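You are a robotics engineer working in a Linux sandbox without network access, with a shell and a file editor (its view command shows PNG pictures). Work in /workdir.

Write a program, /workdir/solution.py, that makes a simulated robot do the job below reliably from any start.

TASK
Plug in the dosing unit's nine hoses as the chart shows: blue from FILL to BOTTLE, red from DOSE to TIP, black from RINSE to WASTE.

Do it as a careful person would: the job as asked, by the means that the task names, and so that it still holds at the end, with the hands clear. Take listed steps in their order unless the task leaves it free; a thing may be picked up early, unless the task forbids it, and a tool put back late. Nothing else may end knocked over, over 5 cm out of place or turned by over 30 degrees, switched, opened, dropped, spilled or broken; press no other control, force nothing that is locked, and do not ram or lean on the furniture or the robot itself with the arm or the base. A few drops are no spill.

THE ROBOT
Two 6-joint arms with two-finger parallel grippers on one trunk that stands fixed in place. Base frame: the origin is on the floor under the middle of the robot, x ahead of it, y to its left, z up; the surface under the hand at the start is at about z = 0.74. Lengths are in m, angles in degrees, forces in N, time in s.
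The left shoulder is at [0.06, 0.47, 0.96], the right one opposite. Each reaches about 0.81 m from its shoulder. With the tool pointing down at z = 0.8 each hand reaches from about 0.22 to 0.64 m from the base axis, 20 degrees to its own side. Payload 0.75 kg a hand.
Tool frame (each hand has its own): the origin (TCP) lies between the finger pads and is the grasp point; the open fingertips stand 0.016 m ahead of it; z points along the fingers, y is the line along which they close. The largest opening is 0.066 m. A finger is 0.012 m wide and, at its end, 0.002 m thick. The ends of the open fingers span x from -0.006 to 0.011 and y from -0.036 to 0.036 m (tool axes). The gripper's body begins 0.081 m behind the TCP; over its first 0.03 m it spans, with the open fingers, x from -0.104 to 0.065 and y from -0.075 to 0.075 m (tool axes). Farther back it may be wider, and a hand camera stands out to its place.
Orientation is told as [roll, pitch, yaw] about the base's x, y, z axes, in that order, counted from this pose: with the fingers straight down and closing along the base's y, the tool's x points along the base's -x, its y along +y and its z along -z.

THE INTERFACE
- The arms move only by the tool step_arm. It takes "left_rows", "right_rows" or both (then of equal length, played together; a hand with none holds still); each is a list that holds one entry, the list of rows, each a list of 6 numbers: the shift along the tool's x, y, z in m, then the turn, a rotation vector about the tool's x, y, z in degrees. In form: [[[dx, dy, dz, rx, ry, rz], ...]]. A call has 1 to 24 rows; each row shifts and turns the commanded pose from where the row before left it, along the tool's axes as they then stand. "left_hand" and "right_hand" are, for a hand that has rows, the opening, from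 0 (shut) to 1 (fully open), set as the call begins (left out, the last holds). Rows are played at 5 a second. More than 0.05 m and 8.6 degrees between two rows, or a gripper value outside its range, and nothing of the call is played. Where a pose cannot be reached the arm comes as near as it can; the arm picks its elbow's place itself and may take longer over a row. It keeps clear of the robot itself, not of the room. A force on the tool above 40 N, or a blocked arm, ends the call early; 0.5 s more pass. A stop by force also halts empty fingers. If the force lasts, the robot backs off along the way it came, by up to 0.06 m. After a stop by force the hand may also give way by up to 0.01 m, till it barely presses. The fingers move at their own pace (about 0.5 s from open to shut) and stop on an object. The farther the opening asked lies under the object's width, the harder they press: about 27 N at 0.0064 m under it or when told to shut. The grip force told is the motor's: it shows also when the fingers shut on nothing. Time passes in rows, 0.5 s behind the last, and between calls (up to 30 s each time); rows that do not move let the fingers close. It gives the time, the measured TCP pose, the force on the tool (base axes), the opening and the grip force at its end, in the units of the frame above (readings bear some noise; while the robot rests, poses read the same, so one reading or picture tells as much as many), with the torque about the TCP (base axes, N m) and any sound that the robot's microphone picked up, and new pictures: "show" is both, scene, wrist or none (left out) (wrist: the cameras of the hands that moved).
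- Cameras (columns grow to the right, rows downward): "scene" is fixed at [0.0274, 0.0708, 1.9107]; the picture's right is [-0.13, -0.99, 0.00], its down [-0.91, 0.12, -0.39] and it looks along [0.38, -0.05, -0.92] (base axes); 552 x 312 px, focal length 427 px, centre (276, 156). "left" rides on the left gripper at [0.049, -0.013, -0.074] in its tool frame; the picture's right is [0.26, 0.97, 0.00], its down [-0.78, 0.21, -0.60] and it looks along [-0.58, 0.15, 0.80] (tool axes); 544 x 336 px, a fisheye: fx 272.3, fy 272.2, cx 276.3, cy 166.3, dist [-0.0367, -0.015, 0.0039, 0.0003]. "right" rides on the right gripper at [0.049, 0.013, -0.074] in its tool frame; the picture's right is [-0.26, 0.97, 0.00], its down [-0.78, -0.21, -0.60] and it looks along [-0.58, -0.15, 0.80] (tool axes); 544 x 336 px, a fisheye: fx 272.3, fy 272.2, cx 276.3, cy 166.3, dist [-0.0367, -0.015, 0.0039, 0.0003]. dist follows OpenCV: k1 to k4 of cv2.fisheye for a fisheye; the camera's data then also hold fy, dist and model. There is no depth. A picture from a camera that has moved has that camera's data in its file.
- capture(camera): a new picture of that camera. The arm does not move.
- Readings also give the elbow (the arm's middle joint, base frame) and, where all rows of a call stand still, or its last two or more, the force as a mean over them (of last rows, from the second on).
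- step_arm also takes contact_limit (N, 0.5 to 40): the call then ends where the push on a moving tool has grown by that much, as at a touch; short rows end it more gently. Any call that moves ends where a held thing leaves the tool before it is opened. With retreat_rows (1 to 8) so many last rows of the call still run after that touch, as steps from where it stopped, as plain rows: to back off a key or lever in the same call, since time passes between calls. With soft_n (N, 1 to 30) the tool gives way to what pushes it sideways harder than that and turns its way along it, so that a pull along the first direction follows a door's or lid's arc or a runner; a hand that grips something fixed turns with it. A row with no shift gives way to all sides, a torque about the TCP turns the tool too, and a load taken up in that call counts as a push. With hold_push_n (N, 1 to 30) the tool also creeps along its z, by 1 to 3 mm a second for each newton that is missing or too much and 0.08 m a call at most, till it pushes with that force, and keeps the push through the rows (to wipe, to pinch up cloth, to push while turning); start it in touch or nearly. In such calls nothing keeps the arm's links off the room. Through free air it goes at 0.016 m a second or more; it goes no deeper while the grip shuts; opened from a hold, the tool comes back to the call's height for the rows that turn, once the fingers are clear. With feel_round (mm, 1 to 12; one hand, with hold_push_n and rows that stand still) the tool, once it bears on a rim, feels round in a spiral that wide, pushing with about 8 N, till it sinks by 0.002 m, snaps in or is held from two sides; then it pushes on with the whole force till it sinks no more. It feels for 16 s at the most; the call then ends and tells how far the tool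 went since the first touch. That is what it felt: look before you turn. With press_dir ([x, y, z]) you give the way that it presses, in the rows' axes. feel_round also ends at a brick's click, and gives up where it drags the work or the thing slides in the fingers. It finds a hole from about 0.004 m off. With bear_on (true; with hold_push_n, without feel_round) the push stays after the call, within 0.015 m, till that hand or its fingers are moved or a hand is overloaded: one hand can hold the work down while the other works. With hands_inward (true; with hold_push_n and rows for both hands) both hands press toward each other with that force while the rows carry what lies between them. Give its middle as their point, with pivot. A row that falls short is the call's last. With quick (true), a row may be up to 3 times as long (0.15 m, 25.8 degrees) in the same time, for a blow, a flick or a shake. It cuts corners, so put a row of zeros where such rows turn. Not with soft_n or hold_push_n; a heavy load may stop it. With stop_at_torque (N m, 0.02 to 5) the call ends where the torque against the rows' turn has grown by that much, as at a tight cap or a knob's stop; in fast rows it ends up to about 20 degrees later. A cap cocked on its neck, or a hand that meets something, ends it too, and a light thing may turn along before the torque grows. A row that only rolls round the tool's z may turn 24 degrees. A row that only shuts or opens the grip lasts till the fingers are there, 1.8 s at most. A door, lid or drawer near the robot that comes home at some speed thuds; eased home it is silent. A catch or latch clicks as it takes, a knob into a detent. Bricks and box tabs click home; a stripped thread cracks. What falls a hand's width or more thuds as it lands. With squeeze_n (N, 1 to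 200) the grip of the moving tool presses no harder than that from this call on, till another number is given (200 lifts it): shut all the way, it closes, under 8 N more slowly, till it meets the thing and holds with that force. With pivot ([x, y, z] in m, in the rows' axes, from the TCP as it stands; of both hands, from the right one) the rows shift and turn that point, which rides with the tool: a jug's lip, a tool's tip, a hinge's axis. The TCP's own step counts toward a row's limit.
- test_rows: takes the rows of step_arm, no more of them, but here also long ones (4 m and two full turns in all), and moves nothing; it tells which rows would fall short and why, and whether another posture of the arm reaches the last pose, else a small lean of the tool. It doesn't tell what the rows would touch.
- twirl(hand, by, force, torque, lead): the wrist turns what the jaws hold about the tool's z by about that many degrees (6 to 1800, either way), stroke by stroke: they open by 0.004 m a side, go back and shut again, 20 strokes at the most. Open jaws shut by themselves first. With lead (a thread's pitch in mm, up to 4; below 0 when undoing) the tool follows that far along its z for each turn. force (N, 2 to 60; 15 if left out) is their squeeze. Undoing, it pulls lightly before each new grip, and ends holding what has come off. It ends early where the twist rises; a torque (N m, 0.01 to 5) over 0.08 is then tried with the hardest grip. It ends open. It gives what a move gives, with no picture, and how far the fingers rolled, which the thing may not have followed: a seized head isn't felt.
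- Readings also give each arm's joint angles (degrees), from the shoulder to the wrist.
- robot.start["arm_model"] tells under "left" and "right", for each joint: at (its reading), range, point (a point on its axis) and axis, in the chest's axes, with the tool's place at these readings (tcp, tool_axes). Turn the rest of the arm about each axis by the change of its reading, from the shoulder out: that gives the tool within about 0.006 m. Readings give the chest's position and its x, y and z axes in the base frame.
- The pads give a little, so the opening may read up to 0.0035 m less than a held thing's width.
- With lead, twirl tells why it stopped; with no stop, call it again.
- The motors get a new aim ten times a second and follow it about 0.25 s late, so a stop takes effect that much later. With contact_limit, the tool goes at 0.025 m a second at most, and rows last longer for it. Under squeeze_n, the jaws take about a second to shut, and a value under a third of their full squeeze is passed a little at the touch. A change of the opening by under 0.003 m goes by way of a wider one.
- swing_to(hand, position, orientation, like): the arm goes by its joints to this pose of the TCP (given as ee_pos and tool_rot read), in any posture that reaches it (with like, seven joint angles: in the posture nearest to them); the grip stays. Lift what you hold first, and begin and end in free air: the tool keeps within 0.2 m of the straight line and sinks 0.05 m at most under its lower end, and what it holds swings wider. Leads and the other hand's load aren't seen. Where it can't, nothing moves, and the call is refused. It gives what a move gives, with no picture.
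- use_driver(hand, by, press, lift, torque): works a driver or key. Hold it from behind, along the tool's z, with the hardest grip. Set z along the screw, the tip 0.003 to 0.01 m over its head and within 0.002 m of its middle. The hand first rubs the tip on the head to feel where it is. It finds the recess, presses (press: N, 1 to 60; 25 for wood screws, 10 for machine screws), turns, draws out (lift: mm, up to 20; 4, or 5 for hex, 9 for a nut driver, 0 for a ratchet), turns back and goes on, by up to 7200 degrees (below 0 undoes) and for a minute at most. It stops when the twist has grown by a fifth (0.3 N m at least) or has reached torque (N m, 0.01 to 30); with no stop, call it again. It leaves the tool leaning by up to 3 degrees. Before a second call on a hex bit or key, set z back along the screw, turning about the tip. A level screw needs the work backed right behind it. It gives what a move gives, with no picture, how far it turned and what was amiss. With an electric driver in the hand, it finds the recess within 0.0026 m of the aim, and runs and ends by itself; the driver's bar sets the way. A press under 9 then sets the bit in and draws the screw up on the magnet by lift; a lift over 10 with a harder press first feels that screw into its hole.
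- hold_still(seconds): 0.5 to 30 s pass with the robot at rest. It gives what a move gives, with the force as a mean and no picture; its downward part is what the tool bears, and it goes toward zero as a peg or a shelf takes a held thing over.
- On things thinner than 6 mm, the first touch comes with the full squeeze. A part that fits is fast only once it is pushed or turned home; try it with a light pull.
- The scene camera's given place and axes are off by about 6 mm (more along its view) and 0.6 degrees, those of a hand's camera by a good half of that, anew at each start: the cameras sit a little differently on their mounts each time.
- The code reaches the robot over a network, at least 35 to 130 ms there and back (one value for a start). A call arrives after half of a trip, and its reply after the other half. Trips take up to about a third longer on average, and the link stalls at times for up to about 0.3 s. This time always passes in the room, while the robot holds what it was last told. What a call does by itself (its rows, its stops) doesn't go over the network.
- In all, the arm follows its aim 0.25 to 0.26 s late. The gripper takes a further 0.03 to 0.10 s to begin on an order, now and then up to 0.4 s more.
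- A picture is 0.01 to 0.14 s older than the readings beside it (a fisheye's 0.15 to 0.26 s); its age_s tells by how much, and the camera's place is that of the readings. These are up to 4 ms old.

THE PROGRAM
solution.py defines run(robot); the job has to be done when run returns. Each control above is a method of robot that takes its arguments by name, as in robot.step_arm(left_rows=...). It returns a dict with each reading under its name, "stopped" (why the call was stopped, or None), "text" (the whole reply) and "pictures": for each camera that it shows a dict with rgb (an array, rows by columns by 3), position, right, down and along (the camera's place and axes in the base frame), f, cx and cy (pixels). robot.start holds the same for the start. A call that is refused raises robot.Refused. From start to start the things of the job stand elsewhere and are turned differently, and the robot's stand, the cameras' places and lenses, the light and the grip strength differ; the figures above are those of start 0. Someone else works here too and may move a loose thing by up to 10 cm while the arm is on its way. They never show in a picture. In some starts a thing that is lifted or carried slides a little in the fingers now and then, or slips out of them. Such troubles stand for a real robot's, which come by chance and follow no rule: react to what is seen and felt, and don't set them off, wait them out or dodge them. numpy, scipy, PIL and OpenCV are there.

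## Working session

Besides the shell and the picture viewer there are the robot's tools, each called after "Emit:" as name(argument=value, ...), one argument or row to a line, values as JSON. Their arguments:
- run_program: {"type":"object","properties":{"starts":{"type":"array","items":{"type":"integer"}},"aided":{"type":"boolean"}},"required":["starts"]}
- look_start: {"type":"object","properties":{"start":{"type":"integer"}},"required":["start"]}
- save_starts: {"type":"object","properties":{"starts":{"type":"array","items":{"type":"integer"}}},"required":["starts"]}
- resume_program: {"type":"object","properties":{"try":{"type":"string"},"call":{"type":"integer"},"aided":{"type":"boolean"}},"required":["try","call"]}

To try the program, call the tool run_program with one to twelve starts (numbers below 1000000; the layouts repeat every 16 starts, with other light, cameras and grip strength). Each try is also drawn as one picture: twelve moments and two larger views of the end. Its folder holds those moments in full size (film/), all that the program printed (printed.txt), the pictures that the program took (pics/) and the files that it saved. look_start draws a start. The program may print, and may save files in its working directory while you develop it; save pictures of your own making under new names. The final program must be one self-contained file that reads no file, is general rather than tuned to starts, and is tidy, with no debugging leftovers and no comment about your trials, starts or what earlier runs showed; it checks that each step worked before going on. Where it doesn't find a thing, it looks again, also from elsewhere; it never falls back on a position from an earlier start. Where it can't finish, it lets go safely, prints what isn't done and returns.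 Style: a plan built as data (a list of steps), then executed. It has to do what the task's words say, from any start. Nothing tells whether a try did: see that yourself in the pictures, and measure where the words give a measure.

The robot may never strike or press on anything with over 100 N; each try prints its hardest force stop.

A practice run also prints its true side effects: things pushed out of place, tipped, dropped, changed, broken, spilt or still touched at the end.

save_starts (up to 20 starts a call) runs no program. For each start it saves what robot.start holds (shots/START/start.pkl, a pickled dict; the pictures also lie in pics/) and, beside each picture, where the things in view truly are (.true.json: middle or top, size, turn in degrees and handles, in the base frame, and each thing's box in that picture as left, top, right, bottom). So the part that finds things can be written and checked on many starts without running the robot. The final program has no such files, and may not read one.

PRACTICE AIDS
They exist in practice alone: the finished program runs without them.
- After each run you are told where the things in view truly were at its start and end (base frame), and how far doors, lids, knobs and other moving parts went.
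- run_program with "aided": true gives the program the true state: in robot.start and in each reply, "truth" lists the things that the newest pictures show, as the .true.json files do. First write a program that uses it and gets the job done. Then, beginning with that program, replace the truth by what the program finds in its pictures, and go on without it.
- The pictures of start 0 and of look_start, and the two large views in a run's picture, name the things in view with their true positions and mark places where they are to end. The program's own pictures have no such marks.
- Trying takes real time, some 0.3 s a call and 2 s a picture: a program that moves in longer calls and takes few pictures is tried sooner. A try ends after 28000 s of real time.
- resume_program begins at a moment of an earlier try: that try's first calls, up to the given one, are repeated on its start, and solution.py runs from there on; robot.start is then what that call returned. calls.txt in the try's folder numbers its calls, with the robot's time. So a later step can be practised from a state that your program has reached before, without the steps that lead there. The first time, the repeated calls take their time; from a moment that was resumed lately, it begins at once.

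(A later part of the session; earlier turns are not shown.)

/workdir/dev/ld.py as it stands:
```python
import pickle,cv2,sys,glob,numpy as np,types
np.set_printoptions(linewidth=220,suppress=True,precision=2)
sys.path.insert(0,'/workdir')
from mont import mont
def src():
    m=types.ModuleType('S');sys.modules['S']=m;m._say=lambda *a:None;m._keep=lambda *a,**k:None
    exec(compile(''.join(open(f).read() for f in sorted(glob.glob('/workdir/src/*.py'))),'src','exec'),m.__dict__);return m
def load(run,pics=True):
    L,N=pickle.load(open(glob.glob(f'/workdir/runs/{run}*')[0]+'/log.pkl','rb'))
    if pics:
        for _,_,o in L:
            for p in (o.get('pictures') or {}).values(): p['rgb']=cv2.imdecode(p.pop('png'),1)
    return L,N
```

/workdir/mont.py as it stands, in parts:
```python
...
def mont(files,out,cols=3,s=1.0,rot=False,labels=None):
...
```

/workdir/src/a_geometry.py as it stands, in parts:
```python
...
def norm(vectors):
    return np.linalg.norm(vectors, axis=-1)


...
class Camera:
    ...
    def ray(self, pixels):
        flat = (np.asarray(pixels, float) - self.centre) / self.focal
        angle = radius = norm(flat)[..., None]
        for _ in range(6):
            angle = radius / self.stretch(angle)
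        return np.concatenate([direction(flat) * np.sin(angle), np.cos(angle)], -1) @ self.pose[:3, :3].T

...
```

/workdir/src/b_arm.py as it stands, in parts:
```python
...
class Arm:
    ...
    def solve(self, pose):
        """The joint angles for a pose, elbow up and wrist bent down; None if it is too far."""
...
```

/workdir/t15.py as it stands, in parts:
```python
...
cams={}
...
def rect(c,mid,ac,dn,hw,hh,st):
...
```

View /workdir/v/a.png

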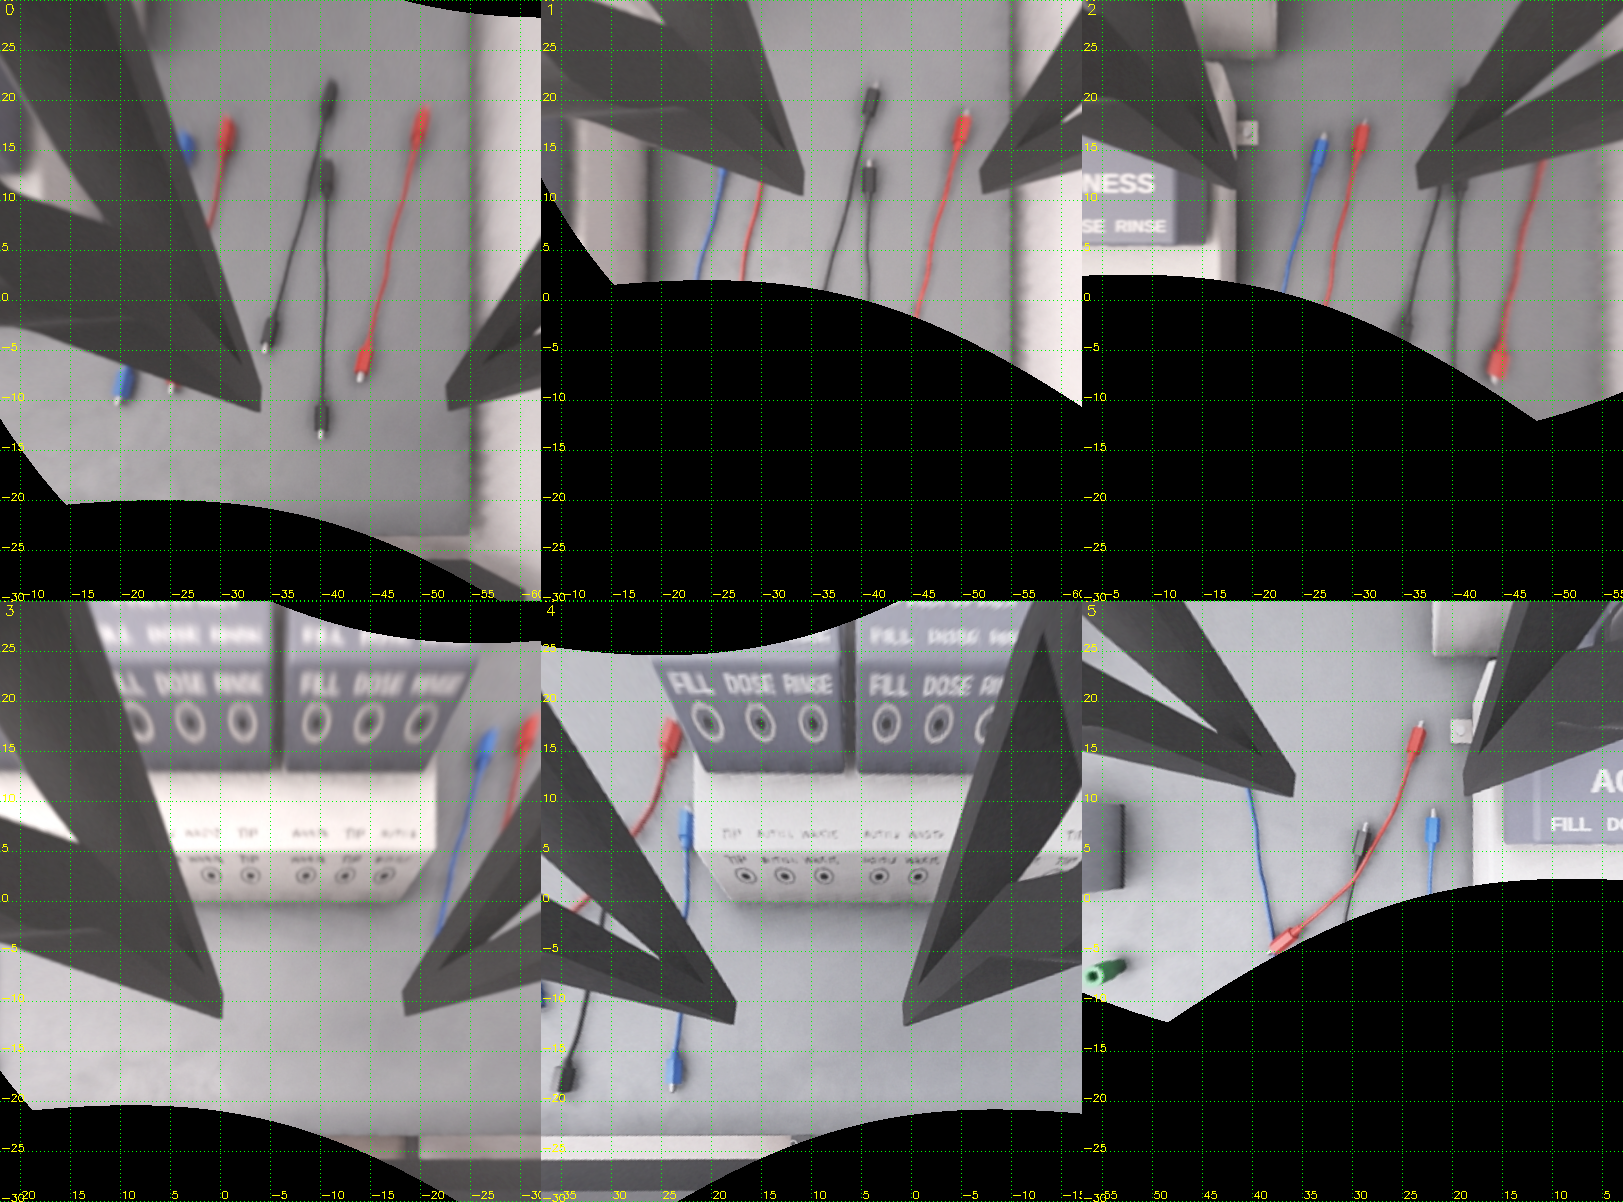

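```bash
cd /workdir && cat > t16.py <<'E'
from t15 import *
print({i:np.round(c.eye,3) for i,c in cams.items() if i in(3,4,5,6,8,9,16,17,21,22)})
ims=[rect(cams[i],[x,0,.03],-Y,-Z,.2,.08,.0005) for i,x in((4,0),(17,0),(4,.055),(17,.055))]
mont(ims,'v/a.png',2)
ims=[np.uint8(255*(cams[i].picture['rgb'][...,::-1]/255.)**.8) for i in(3,4,8,9,16,22)]
mont(ims,'v/b.png',2,1.5,labels=list(map(str,(3,4,8,9,16,22))))
E
python3 t16.py
```

```text
{3: array([-0.2 , -0.06,  0.25]), 4: array([-0.16, -0.09,  0.18]), 5: array([-0.14, -0.17,  0.11]), 6: array([-0.12, -0.01,  0.11]), 8: array([-0.05, -0.12,  0.18]), 9: array([-0.16, -0.3 ,  0.19]), 16: array([-0.21,  0.14,  0.25]), 17: array([-0.15,  0.08,  0.2 ]), 21: array([-0.05,  0.12,  0.18]), 22: array([-0.16,  0.3 ,  0.19])}
```

View /workdir/v/a.png

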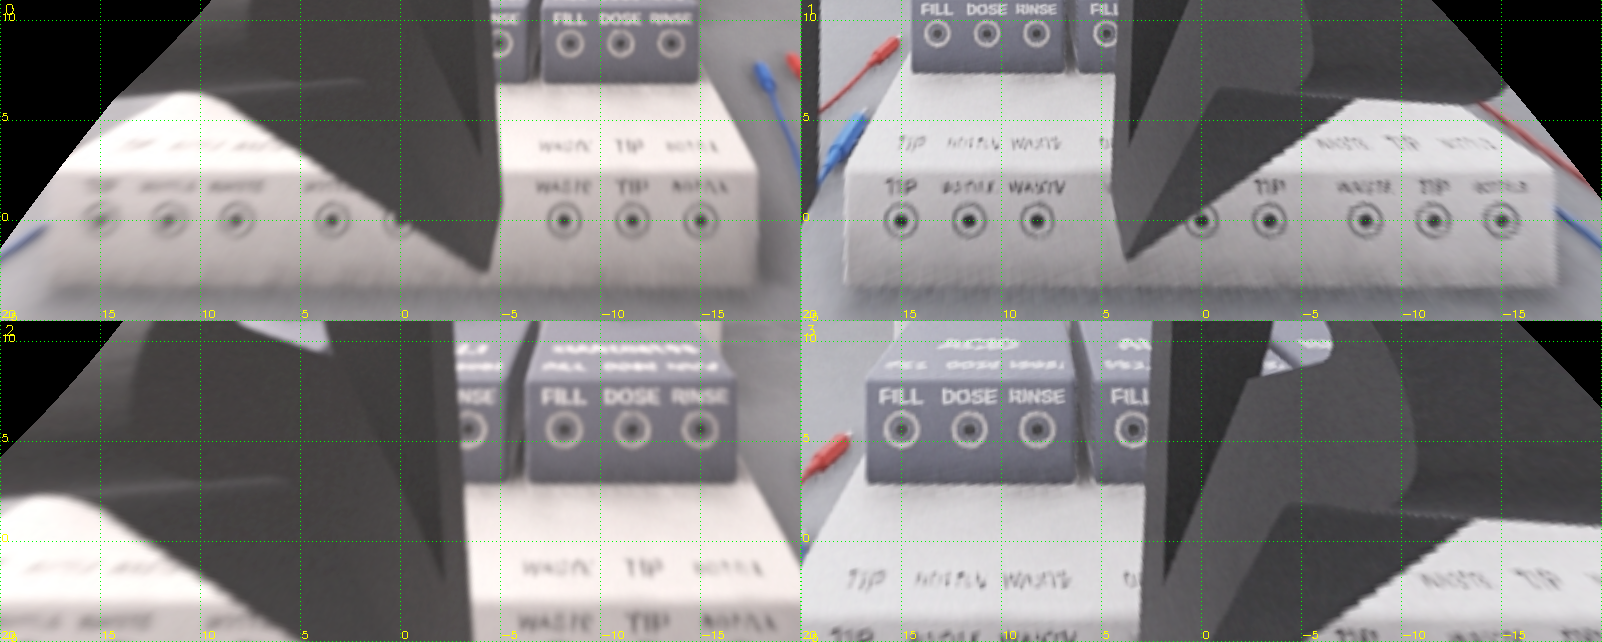

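View /workdir/v/b.png

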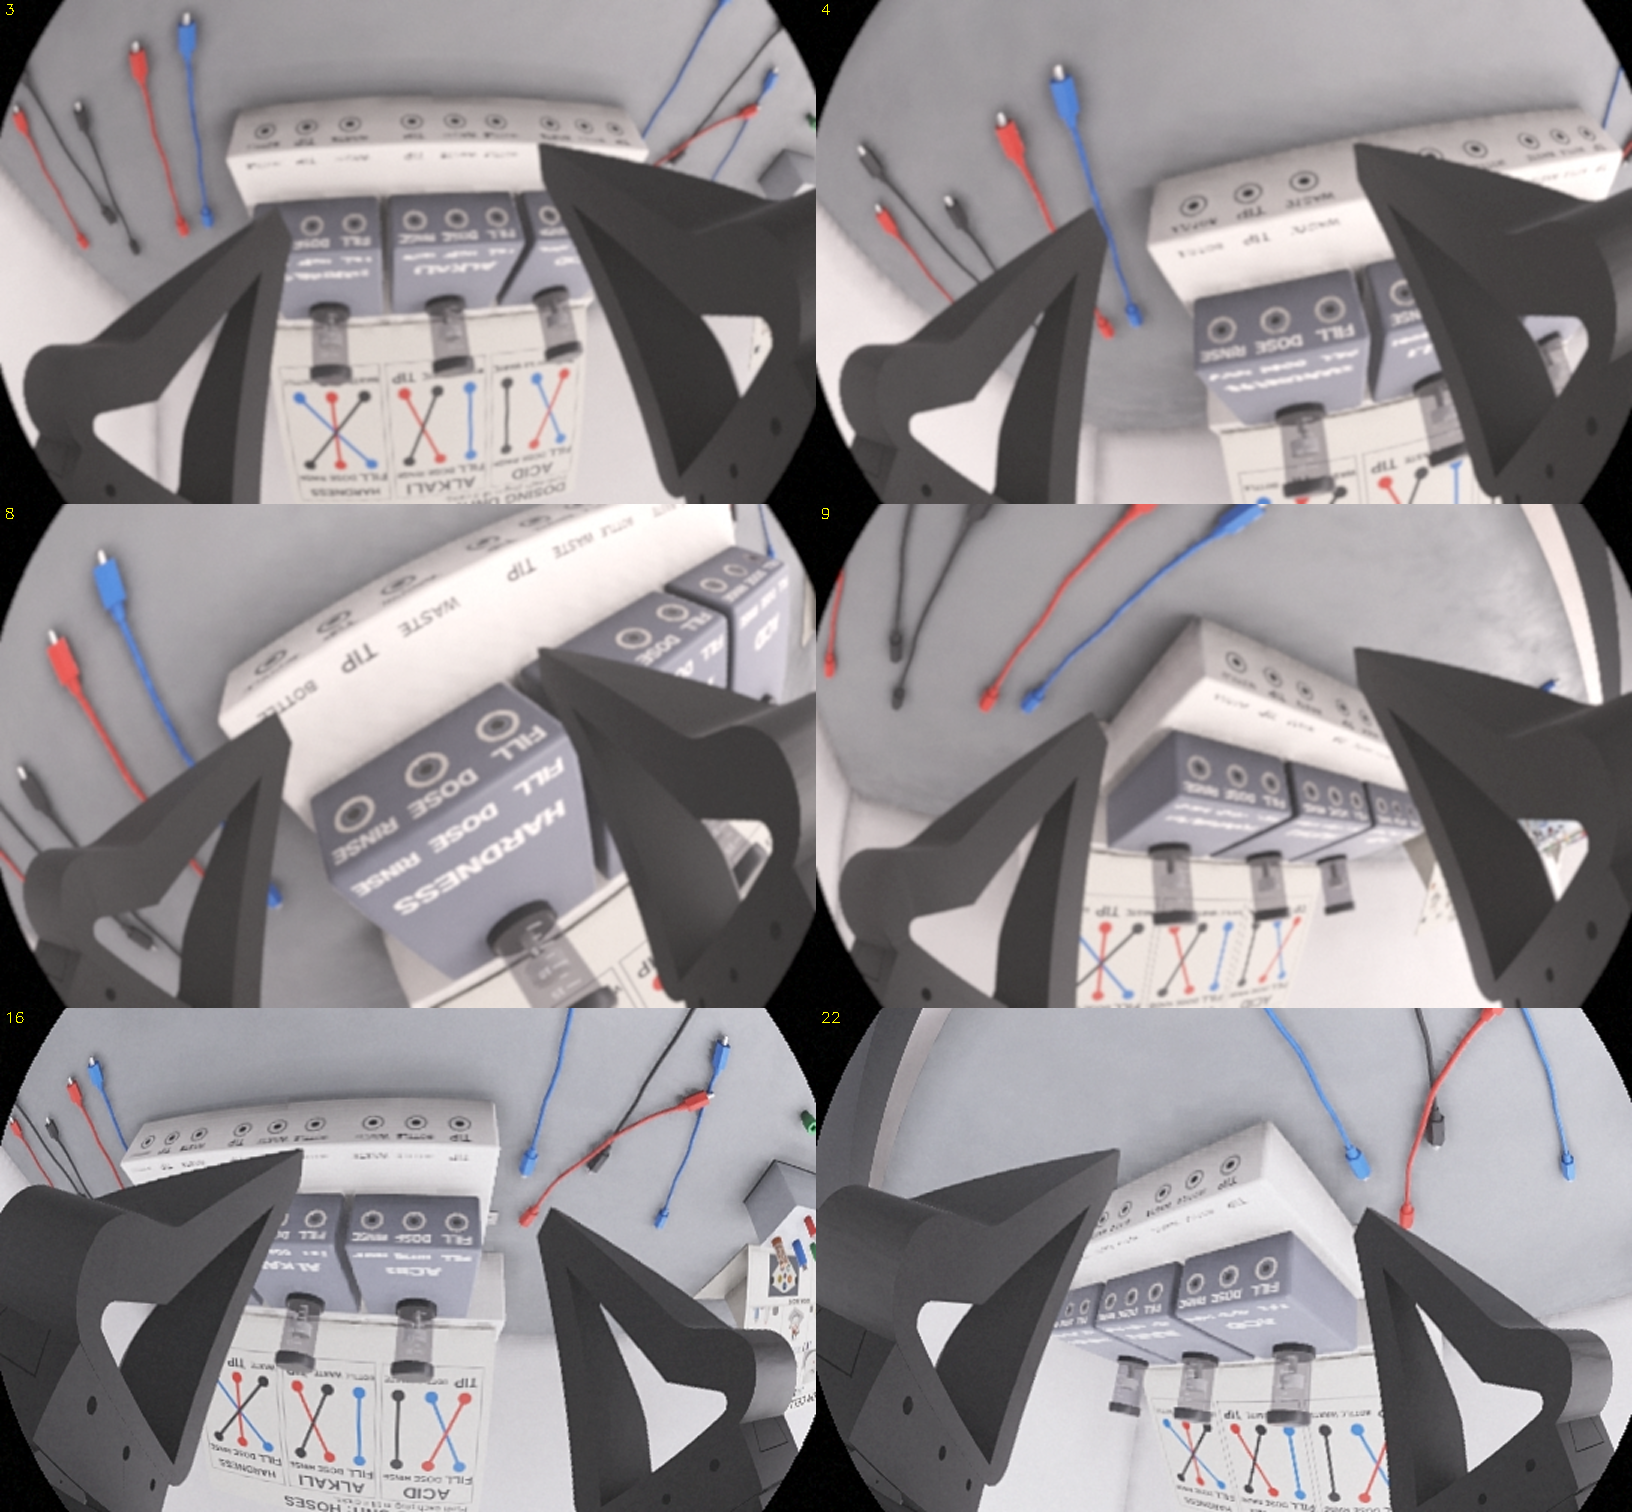

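```bash
cd /workdir && cat > t16.py <<'E'
from t15 import *
off={3:(0,0),4:(816,0),8:(0,504),9:(816,504),16:(0,1008),22:(816,1008)}
def tri(**k):
    A=np.zeros((3,3));b=np.zeros(3);R=[]
    for n,uv in k.items():
        i=int(n[1:]);c=cams[i];r=c.ray((np.array(uv)-off[i]+.5)/1.5-.5);M=np.eye(3)-np.outer(r,r);A+=M;b+=M@c.eye;R.append((M,c.eye))
    p=np.linalg.solve(A,b);return p*1000,[round(np.linalg.norm(M@(p-e))*1000,1) for M,e in R]
print('alk lower blue',tri(c3=(470,387),c16=(358,1392),c22=(1289,1430),c9=(1228,927)))
print('alk upper blue',tri(c3=(471,455),c16=(359,1462),c22=(1289,1492),c9=(1213,986)))
print('alk lower red',tri(c3=(404,393),c16=(297,1386),c22=(1235,1429)))
print('alk upper red',tri(c3=(440,458),c16=(329,1457),c22=(1266,1487),c9=(1190,990)))
print('hard upper blue',tri(c3=(372,464),c16=(268,1447),c22=(1221,1478),c9=(1128,994)))
print('acid lower red',tri(c3=(565,373),c16=(465,1398),c9=(1297,920)))
print('cyl top alk',tri(c3=(452,366),c16=(295,1361),c9=(1270,912),c22=(1194,1415)))
print('cyl base alk',tri(c3=(446,304),c16=(304,1303),c9=(1264,858),c22=(1199,1359)))
print('cyl top acid',tri(c3=(563,351),c16=(412,1370),c22=(1288,1417)))
print('mod rear top left',tri(c16=(478,1310),c22=(1356,1346)))
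print('chart stand front left top',tri(c16=(505,1321),c22=(1389,1349)))
E
python3 t16.py
```

```text
alk lower blue (array([301.12,  41.51, 143.57]), [np.float64(8.6), np.float64(1.7), np.float64(3.7), np.float64(3.4)])
alk upper blue (array([341.83,  37.06, 230.32]), [np.float64(9.0), np.float64(8.9), np.float64(5.6), np.float64(4.1)])
alk lower red (array([300.24, -41.8 , 143.06]), [np.float64(8.0), np.float64(3.0), np.float64(5.0)])
alk upper red (array([342.7 ,  -2.61, 229.01]), [np.float64(8.8), np.float64(7.1), np.float64(3.2), np.float64(5.1)])
hard upper blue (array([351.54, -92.08, 227.88]), [np.float64(7.2), np.float64(5.9), np.float64(3.6), np.float64(5.2)])
acid lower red (array([299.78, 175.29, 141.93]), [np.float64(7.2), np.float64(4.3), np.float64(2.9)])
cyl top alk (array([167.55,  -0.6 , 146.16]), [np.float64(2.6), np.float64(0.9), np.float64(0.8), np.float64(2.3)])
cyl base alk (array([163.1 ,  -0.33,  84.04]), [np.float64(3.8), np.float64(1.0), np.float64(1.5), np.float64(1.4)])
cyl top acid (array([166.84, 114.78, 145.87]), [np.float64(3.2), np.float64(1.5), np.float64(2.1)])
mod rear top left (array([165.48, 178.2 ,  84.63]), [np.float64(1.7), np.float64(1.7)])
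chart stand front left top (array([175.25, 206.81,  90.09]), [np.float64(0.0), np.float64(0.0)])
```

```bash
cd /workdir && cat dev/x3.py dev/e3.py; cut -c1-200 runs/009_start0/printed.txt | head -70; ls runs/009_start0
```

```text
def toolcam(o,h):
    c=Cam(o['pictures'][h]);R=rpy(*o[h+'_tool_rot']);p=np.array(o[h+'_ee_pos'])
    return Cam(c.pic,R.T@c.R,R.T@(c.p-p))
OFF={'right':[1.7,0.41,-0.33,-3.24,-0.53,1.05],'left':[0.2,0,0.14,-1.27,0.06,-2.88]}
MNT={'right':np.array([-.0014,.0007,.0045]),'left':np.zeros(3)}
def wcam(a,o):
    t=toolcam(o,a.h);p,R=a.true();return Cam(t.pic,R@t.R,p+R@(t.p+MNT[a.h]))
def unit(a,o,U):
    c=wcam(a,o);cu=Cam(c.pic,U[0].T@c.R,U[0].T@(c.p-U[1]));r=track(cu,sockets(),.012)
    if r is None: print('no track');return U
    R=c.R@r[0].R.T;p=c.p-R@r[0].p
    print('unit',p*1000,Rot.from_matrix(R).as_euler('xyz',degrees=True),len(r[1][0]),r[2]);return R,p
def locate(a,o,col,p,yaw,dp=.012,dy=.5):
    c=wcam(a,o);sc,p,y=search(c,col,np.r_[p[:2],.746],yaw,dp,dy,ny=13)
    x,fr,sd=refine(c,col,lambda x:(yawR(x[3]),x[:3]),np.r_[p,y],np.array([.003,.003,.002,.1]))
    print('plug',col,round(sc,2),x[:3]*1000,np.degrees(x[3]).round(1),round(fr,2));return x[:3],x[3]
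def pick(a,col,p,yaw,tilt=-20):
    G=lambda p,yaw,h:(np.r_[p[:2],0]+yawR(yaw)@[-.0045,0,h],rpy(0,tilt,np.degrees(yaw)))
    o=a.line(*G(p,yaw,.82),show='wrist',hand=.5,still=1);p,yaw=locate(a,o,col,p,yaw)
    ff=0
    for h in (.79,.772):
        o=a.line(*G(p,yaw,h),ff=ff,show='wrist',still=1);p,yaw=locate(a,o,col,p,yaw,.004,.1);ff=a.qc-a.q()
    o=a.line(*G(p,yaw,.7585),ff=ff,show='wrist',still=1);p,yaw=locate(a,o,col,p,yaw,.004,.1)
    o=a.play([a.qc]*3,hand=0,show='wrist');P,R=a.true()
    g=R.T@(p-P);Rg=R.T@yawR(yaw);print('in hand',g*1000,Rot.from_matrix(Rg@R0).as_euler('xyz',degrees=True))
    ax=Rg[:,0]*[1,0,1];ax/=np.linalg.norm(ax);g[1]=0
    return g,np.c_[ax,[0,1,0],np.cross(ax,[0,1,0])],ff
def inhand(a,o,col,g,Rg):
    t=toolcam(o,a.h);c=Cam(t.pic,t.R,t.p+MNT[a.h]);pose=lambda x:(Rg@Rot.from_rotvec(x[3:]).as_matrix(),x[:3])
    x,fr,sd=refine(c,col,pose,np.r_[g,0,0,0],np.array([.002,.002,.002,.2,.05,.03]))
    print('held',x[:3]*1000,np.degrees(x[3:]),round(fr,2),sd*([1000]*3+[57]*3));return pose(x)[::-1]
def truthplug(o,p):
    T=[t['centre'] for t in o.get('truth',[]) if t['name'].endswith('plug')]
    if T: print('   truth',min(T,key=lambda t:np.linalg.norm(t-p)))
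def resumed(robot,run,call,h):
    L=pickle.load(open(f'/workdir/runs/{run}/log.pkl','rb'));cm=pickle.load(open(f'/workdir/runs/{run}/cm.pkl','rb'))
    robot.start.setdefault('arm_model',L[0][2]['arm_model']);robot.start['arm_model']=L[0][2]['arm_model']
    x=X(robot);x.cm={};a=A(x,h,OFF[h]);_,a.qc,a.qd=cm[call];return x,a
def run(robot):
    x,a=resumed(robot,'007_start0',19,'right')
    try:
        g=np.array([0,.0006,.0139]);Rg=rpy(0,-20.5,0).T;U=(yawR(np.radians(.45)),np.array([.4248,-.0733,.7743]));S=U[1]+U[0]@sockets()[8]
        R=U[0]@Rg.T;ax=U[0][:,0]
        def nose():
            P,Rt=a.true();return U[0].T@(P+Rt@(g+Rg[:,0]*.0215)-S),Rot.from_matrix(R@Rt.T).as_rotvec()
        def step(dp,dr=np.zeros(3),**k):
            p,Rc=a.true(a.qc);q=a.K.ik(p+dp,Rot.from_rotvec(dr).as_matrix()@Rc,a.qc+a.off)-a.off
            o=a.play([q],**k);print('   nose',nose()[0]*1000,np.degrees(nose()[1]));truthplug(o,S);return o
        for i in range(22):
            n,r=nose();ff=np.array([.002,0,.0006 if n[0]>-.0005 else 0])
            o=step(ff-n*[0,1,1],r*.7,show='wrist' if i%3==2 else None)
            if i%3==2: inhand(a,o,'blue',g,Rg)
            if 'click' in o['text'] or o['right_ft_force'][0]<-33: break
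        print(o['text'])
        o=step(np.array([.002,0,.0006]),show='wrist');inhand(a,o,'blue',g,Rg)
        p,Rt=a.true();a.qd=a.q()
        a.line(p,Rt,show='wrist',ff=np.radians([0,-1,-.4,0,0,0]));print(nose())
        for i in range(6): o=step(np.array([-.003,0,-.001]))
        a.line(p,Rt,show='wrist',ff=np.radians([0,-1,-.4,0,0,0]));print(nose())
        o=a.play([a.qc]*3,hand=.4,show='wrist');truthplug(o,S)
    finally:
        x.save(); pickle.dump(x.cm,open('cm.pkl','wb'))
1 right  t 42.8 p [ 396.9 -224.4  786.9] err [ 2.2 -0.2 -0.1] [-0.  -0.4 -0.2] lag [-0.24 -0.34 -0.87  0.05  0.17 -0.32] F [-2.6, -2.4, 1.9] gap 0.013  []
   nose [-2.78 -0.4  -0.48] [ 0.04 -0.19  0.3 ]
   truth [0.402, -0.226, 0.775]
2 right  t 43.7 p [ 398.2 -224.3  787.5] err [ 3.5 -0.2  0.5] [ 0.  -0.5  0. ] lag [-0.24 -0.21 -1.06  0.01  0.26 -0.3 ] F [-6.0, -5.2, 1.6] gap 0.013  []
   nose [-1.48 -0.26  0.17] [-0.04 -0.09  0.07]
   truth [0.403, -0.226, 0.775]
3 right  t 44.5 p [ 398.9 -224.   787.9] err [4.3 0.2 0.9] [-0.1 -0.4 -0.2] lag [-0.4  -0.08 -1.08 -0.23 -0.1  -0.46] F [-8.7, -6.2, 2.4] gap 0.013  []
   nose [-0.74 -0.04  0.54] [ 0.06 -0.18  0.32]
   truth [0.404, -0.225, 0.775]
held [-0.24  0.57 14.13] [-0.06 -1.01 -0.02] 0.73 [0.3  0.1  0.51 0.82 0.49 0.24]
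4 right  t 45.4 p [ 400.1 -223.6  787.3] err [5.5 0.6 0.3] [-0.3 -0.4 -0. ] lag [-0.61 -0.15 -0.91 -0.24 -0.61 -0.54] F [-9.8, -7.3, 6.1] gap 0.013  []
   nose [ 0.48  0.39 -0.06] [ 0.35 -0.17  0.12]
   truth [0.405, -0.225, 0.775]
5 right  t 46.2 p [ 400.5 -223.9  787.3] err [5.9 0.3 0.3] [-0.5 -0.3  0.6] lag [-0.77 -0.17 -0.98 -0.42 -0.8   0.12] F [-10.7, -5.8, 5.7] gap 0.013  []
   nose [ 0.84  0.33 -0.13] [ 0.47 -0.28 -0.54]
   truth [0.406, -0.225, 0.775]
6 right  t 47.1 p [ 401.9 -223.6  787.2] err [7.2 0.6 0.2] [ 0.  -0.5 -0.2] lag [-0.9  -0.27 -1.02 -0.24 -0.72 -0.67] F [-8.1, -3.8, 5.0] gap 0.013  []
   nose [ 2.24  0.33 -0.13] [-0.02 -0.08  0.28]
   truth [0.407, -0.225, 0.775]
held [-0.    0.5  13.66] [-0.07 -1.57 -0.41] 0.76 [0.37 0.11 0.58 0.86 0.69 0.29]
7 right  t 48.0 p [ 402.2 -223.7  787.1] err [7.5 0.5 0.1] [ 0.  -0.5 -0.1] lag [-1.09 -0.27 -1.26 -0.01 -0.63 -1.2 ] F [-10.3, -5.2, 4.9] gap 0.013  []
   nose [ 2.54  0.28 -0.24] [-0.02 -0.08  0.18]
   truth [0.407, -0.225, 0.775]
8 right  t 48.8 p [ 402.5 -223.7  787.2] err [7.9 0.5 0.2] [ 0.  -0.5  0.4] lag [-1.21 -0.22 -1.55  0.06 -0.38 -1.08] F [-11.3, -4.2, 4.7] gap 0.013  []
   nose [ 2.9   0.5  -0.15] [-0.   -0.09 -0.31]
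   truth [0.408, -0.225, 0.775]
9 right  t 49.7 p [ 403.3 -223.8  787.2] err [8.7 0.4 0.2] [ 0.  -0.5  0.5] lag [-1.3  -0.22 -1.74  0.05 -0.17 -0.91] F [-14.4, -6.6, 4.0] gap 0.013  []
   nose [ 3.7   0.43 -0.16] [ 0.   -0.09 -0.41]
   truth [0.408, -0.225, 0.775]
held [-0.1   0.53 13.85] [-0.26 -2.5  -0.39] 0.73 [0.3  0.1  0.51 0.85 0.71 0.28]
10 right  t 50.5 p [ 404.4 -223.8  787.4] err [9.8 0.4 0.4] [-0.2 -0.4  0.4] lag [-1.44 -0.29 -1.69 -0.1  -0.36 -0.65] F [-13.9, -7.6, 4.7] gap 0.013  []
   nose [4.74 0.41 0.01] [ 0.2  -0.18 -0.33]
   truth [0.409, -0.225, 0.775]
11 right  t 51.4 p [ 406.1 -223.8  787.3] err [11.5  0.4  0.3] [-0.  -0.3  0.4] lag [-1.39 -0.39 -1.62 -0.62 -0.32  0.03] F [-14.3, -6.6, 2.5] gap 0.013  []
   nose [ 6.41  0.4  -0.15] [ 0.03 -0.28 -0.29]
   truth [0.411, -0.225, 0.775]
12 right  t 52.2 p [ 406.9 -223.8  787.2] err [12.2  0.4  0.2] [ 0.1 -0.5  0.1] lag [-1.53 -0.4  -1.84 -0.41 -0.11 -0.42] F [-12.5, -5.3, 2.0] gap 0.013  ['heard: snap']
   nose [ 7.24  0.27 -0.15] [-0.08 -0.08 -0.03]
   truth [0.412, -0.225, 0.775]
held [ 0.14  0.64 13.61] [ 0.65 -1.43 -0.38] 0.73 [0.33 0.1  0.54 0.82 0.67 0.28]
13 right  t 53.1 p [ 407.7 -223.6  787.3] err [13.1  0.6  0.3] [-0.  -0.5  0.2] lag [-1.68 -0.42 -1.96 -0.3  -0.07 -0.6 ] F [-15.4, -6.5, 0.6] gap 0.013  []
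   nose [ 8.05  0.46 -0.05] [ 0.02 -0.08 -0.1 ]
   truth [0.413, -0.225, 0.775]
14 right  t 54.0 p [ 407.8 -223.5  787.3] err [13.2  0.7  0.3] [-0.1 -0.3  0.2] lag [-1.87 -0.43 -2.04 -0.58 -0.23 -0.4 ] F [-19.0, -7.7, 3.3] gap 0.013  []
   nose [ 8.14  0.6  -0.14] [ 0.13 -0.27 -0.15]
   truth [0.413, -0.225, 0.775]
15 right  t 54.9 p [ 408.  -223.4  787.4] err [13.4  0.8  0.4] [-0.3 -0.1  0.1] lag [-2.1  -0.54 -1.83 -1.26 -0.85  0.05] F [-21.1, -7.3, 5.4] gap 0.013  []
   nose [ 8.26  0.58 -0.18] [ 0.33 -0.55  0.04]
   truth [0.413, -0.225, 0.775]
held [ 0.2   0.35 13.61] [ 0.11 -1.39 -0.42] 0.73 [0.31 0.12 0.54 0.94 0.77 0.33]
16 right  t 55.8 p [ 409.  -223.5  787.6] err [14.3  0.7  0.6] [-0.2 -0.3 -0.1] lag [-2.26 -0.62 -1.76 -1.4  -1.16 -0.1 ] F [-19.7, -4.8, 5.6] gap 0.013  []
   nose [9.29 0.38 0.13] [ 0.23 -0.35  0.2 ]
   truth [0.413, -0.225, 0.776]
17 right  t 56.6 p [ 409.2 -223.5  787.5] err [14.5  0.7  0.5] [-0.2 -0.3  0. ] lag [-2.47 -0.62 -1.81 -1.59 -1.44 -0.11] F [-22.6, -8.1, 6.5] gap 0.013  []
   nose [9.48 0.43 0.02] [ 0.23 -0.36  0.1 ]
   truth [0.413, -0.225, 0.776]
18 right  t 57.5 p [ 411.7 -223.2  787.7] err [17.   1.   0.7] [ 0.2 -0.5 -0. ] lag [-2.4  -0.69 -1.79 -1.68 -1.13 -0.16] F [-20.7, -5.7, 6.1] gap 0.013  []
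   nose [12.05  0.8   0.35] [-0.24 -0.07  0.12]
   truth [0.413, -0.225, 0.776]
held [ 1.64  0.77 10.33] [-2.18  1.33 -1.66] 0.42 [0.78 0.16 1.12 1.03 0.73 0.44]
19 right  t 58.4 p [ 412.1 -223.3  787.7] err [17.4  0.9  0.7] [ 0.1 -0.6  0.5] lag [-2.58 -0.56 -2.12 -1.49 -0.84 -0.2 ] F [-23.5, -7.2, 4.6] gap 0.013  []
   nose [12.44  0.92  0.39] [-0.14  0.02 -0.35]
   truth [0.413, -0.225, 0.776]
20 right  t 59.2 p [ 412.5 -223.4  787.7] err [17.8  0.7  0.7] [ 0.1 -0.7  0.4] lag [-2.78 -0.43 -2.47 -1.11 -0.54 -0.68] F [-24.3, -9.3, 6.1] gap 0.013  []
   nose [12.86  0.7   0.44] [-0.14  0.12 -0.26]
   truth [0.413, -0.225, 0.776]
21 right  t 60.0 p [ 413.8 -223.5  787.6] err [19.1  0.7  0.6] [-0.3 -0.6  0.3] lag [-3.   -0.54 -2.28 -0.99 -1.02 -0.76] F [-25.4, -8.4, 4.1] gap 0.013  []
   nose [14.14  0.49  0.27] [ 0.34 -0.06 -0.17]
   truth [0.413, -0.225, 0.776]
held [4.67 1.5  8.95] [ 2.07 -2.46  0.85] 0.47 [0.34 0.14 0.63 0.95 1.51 0.49]
calls.txt
cm.pkl
film
film.png
log.pkl
pics
printed.txt
solution.py
```

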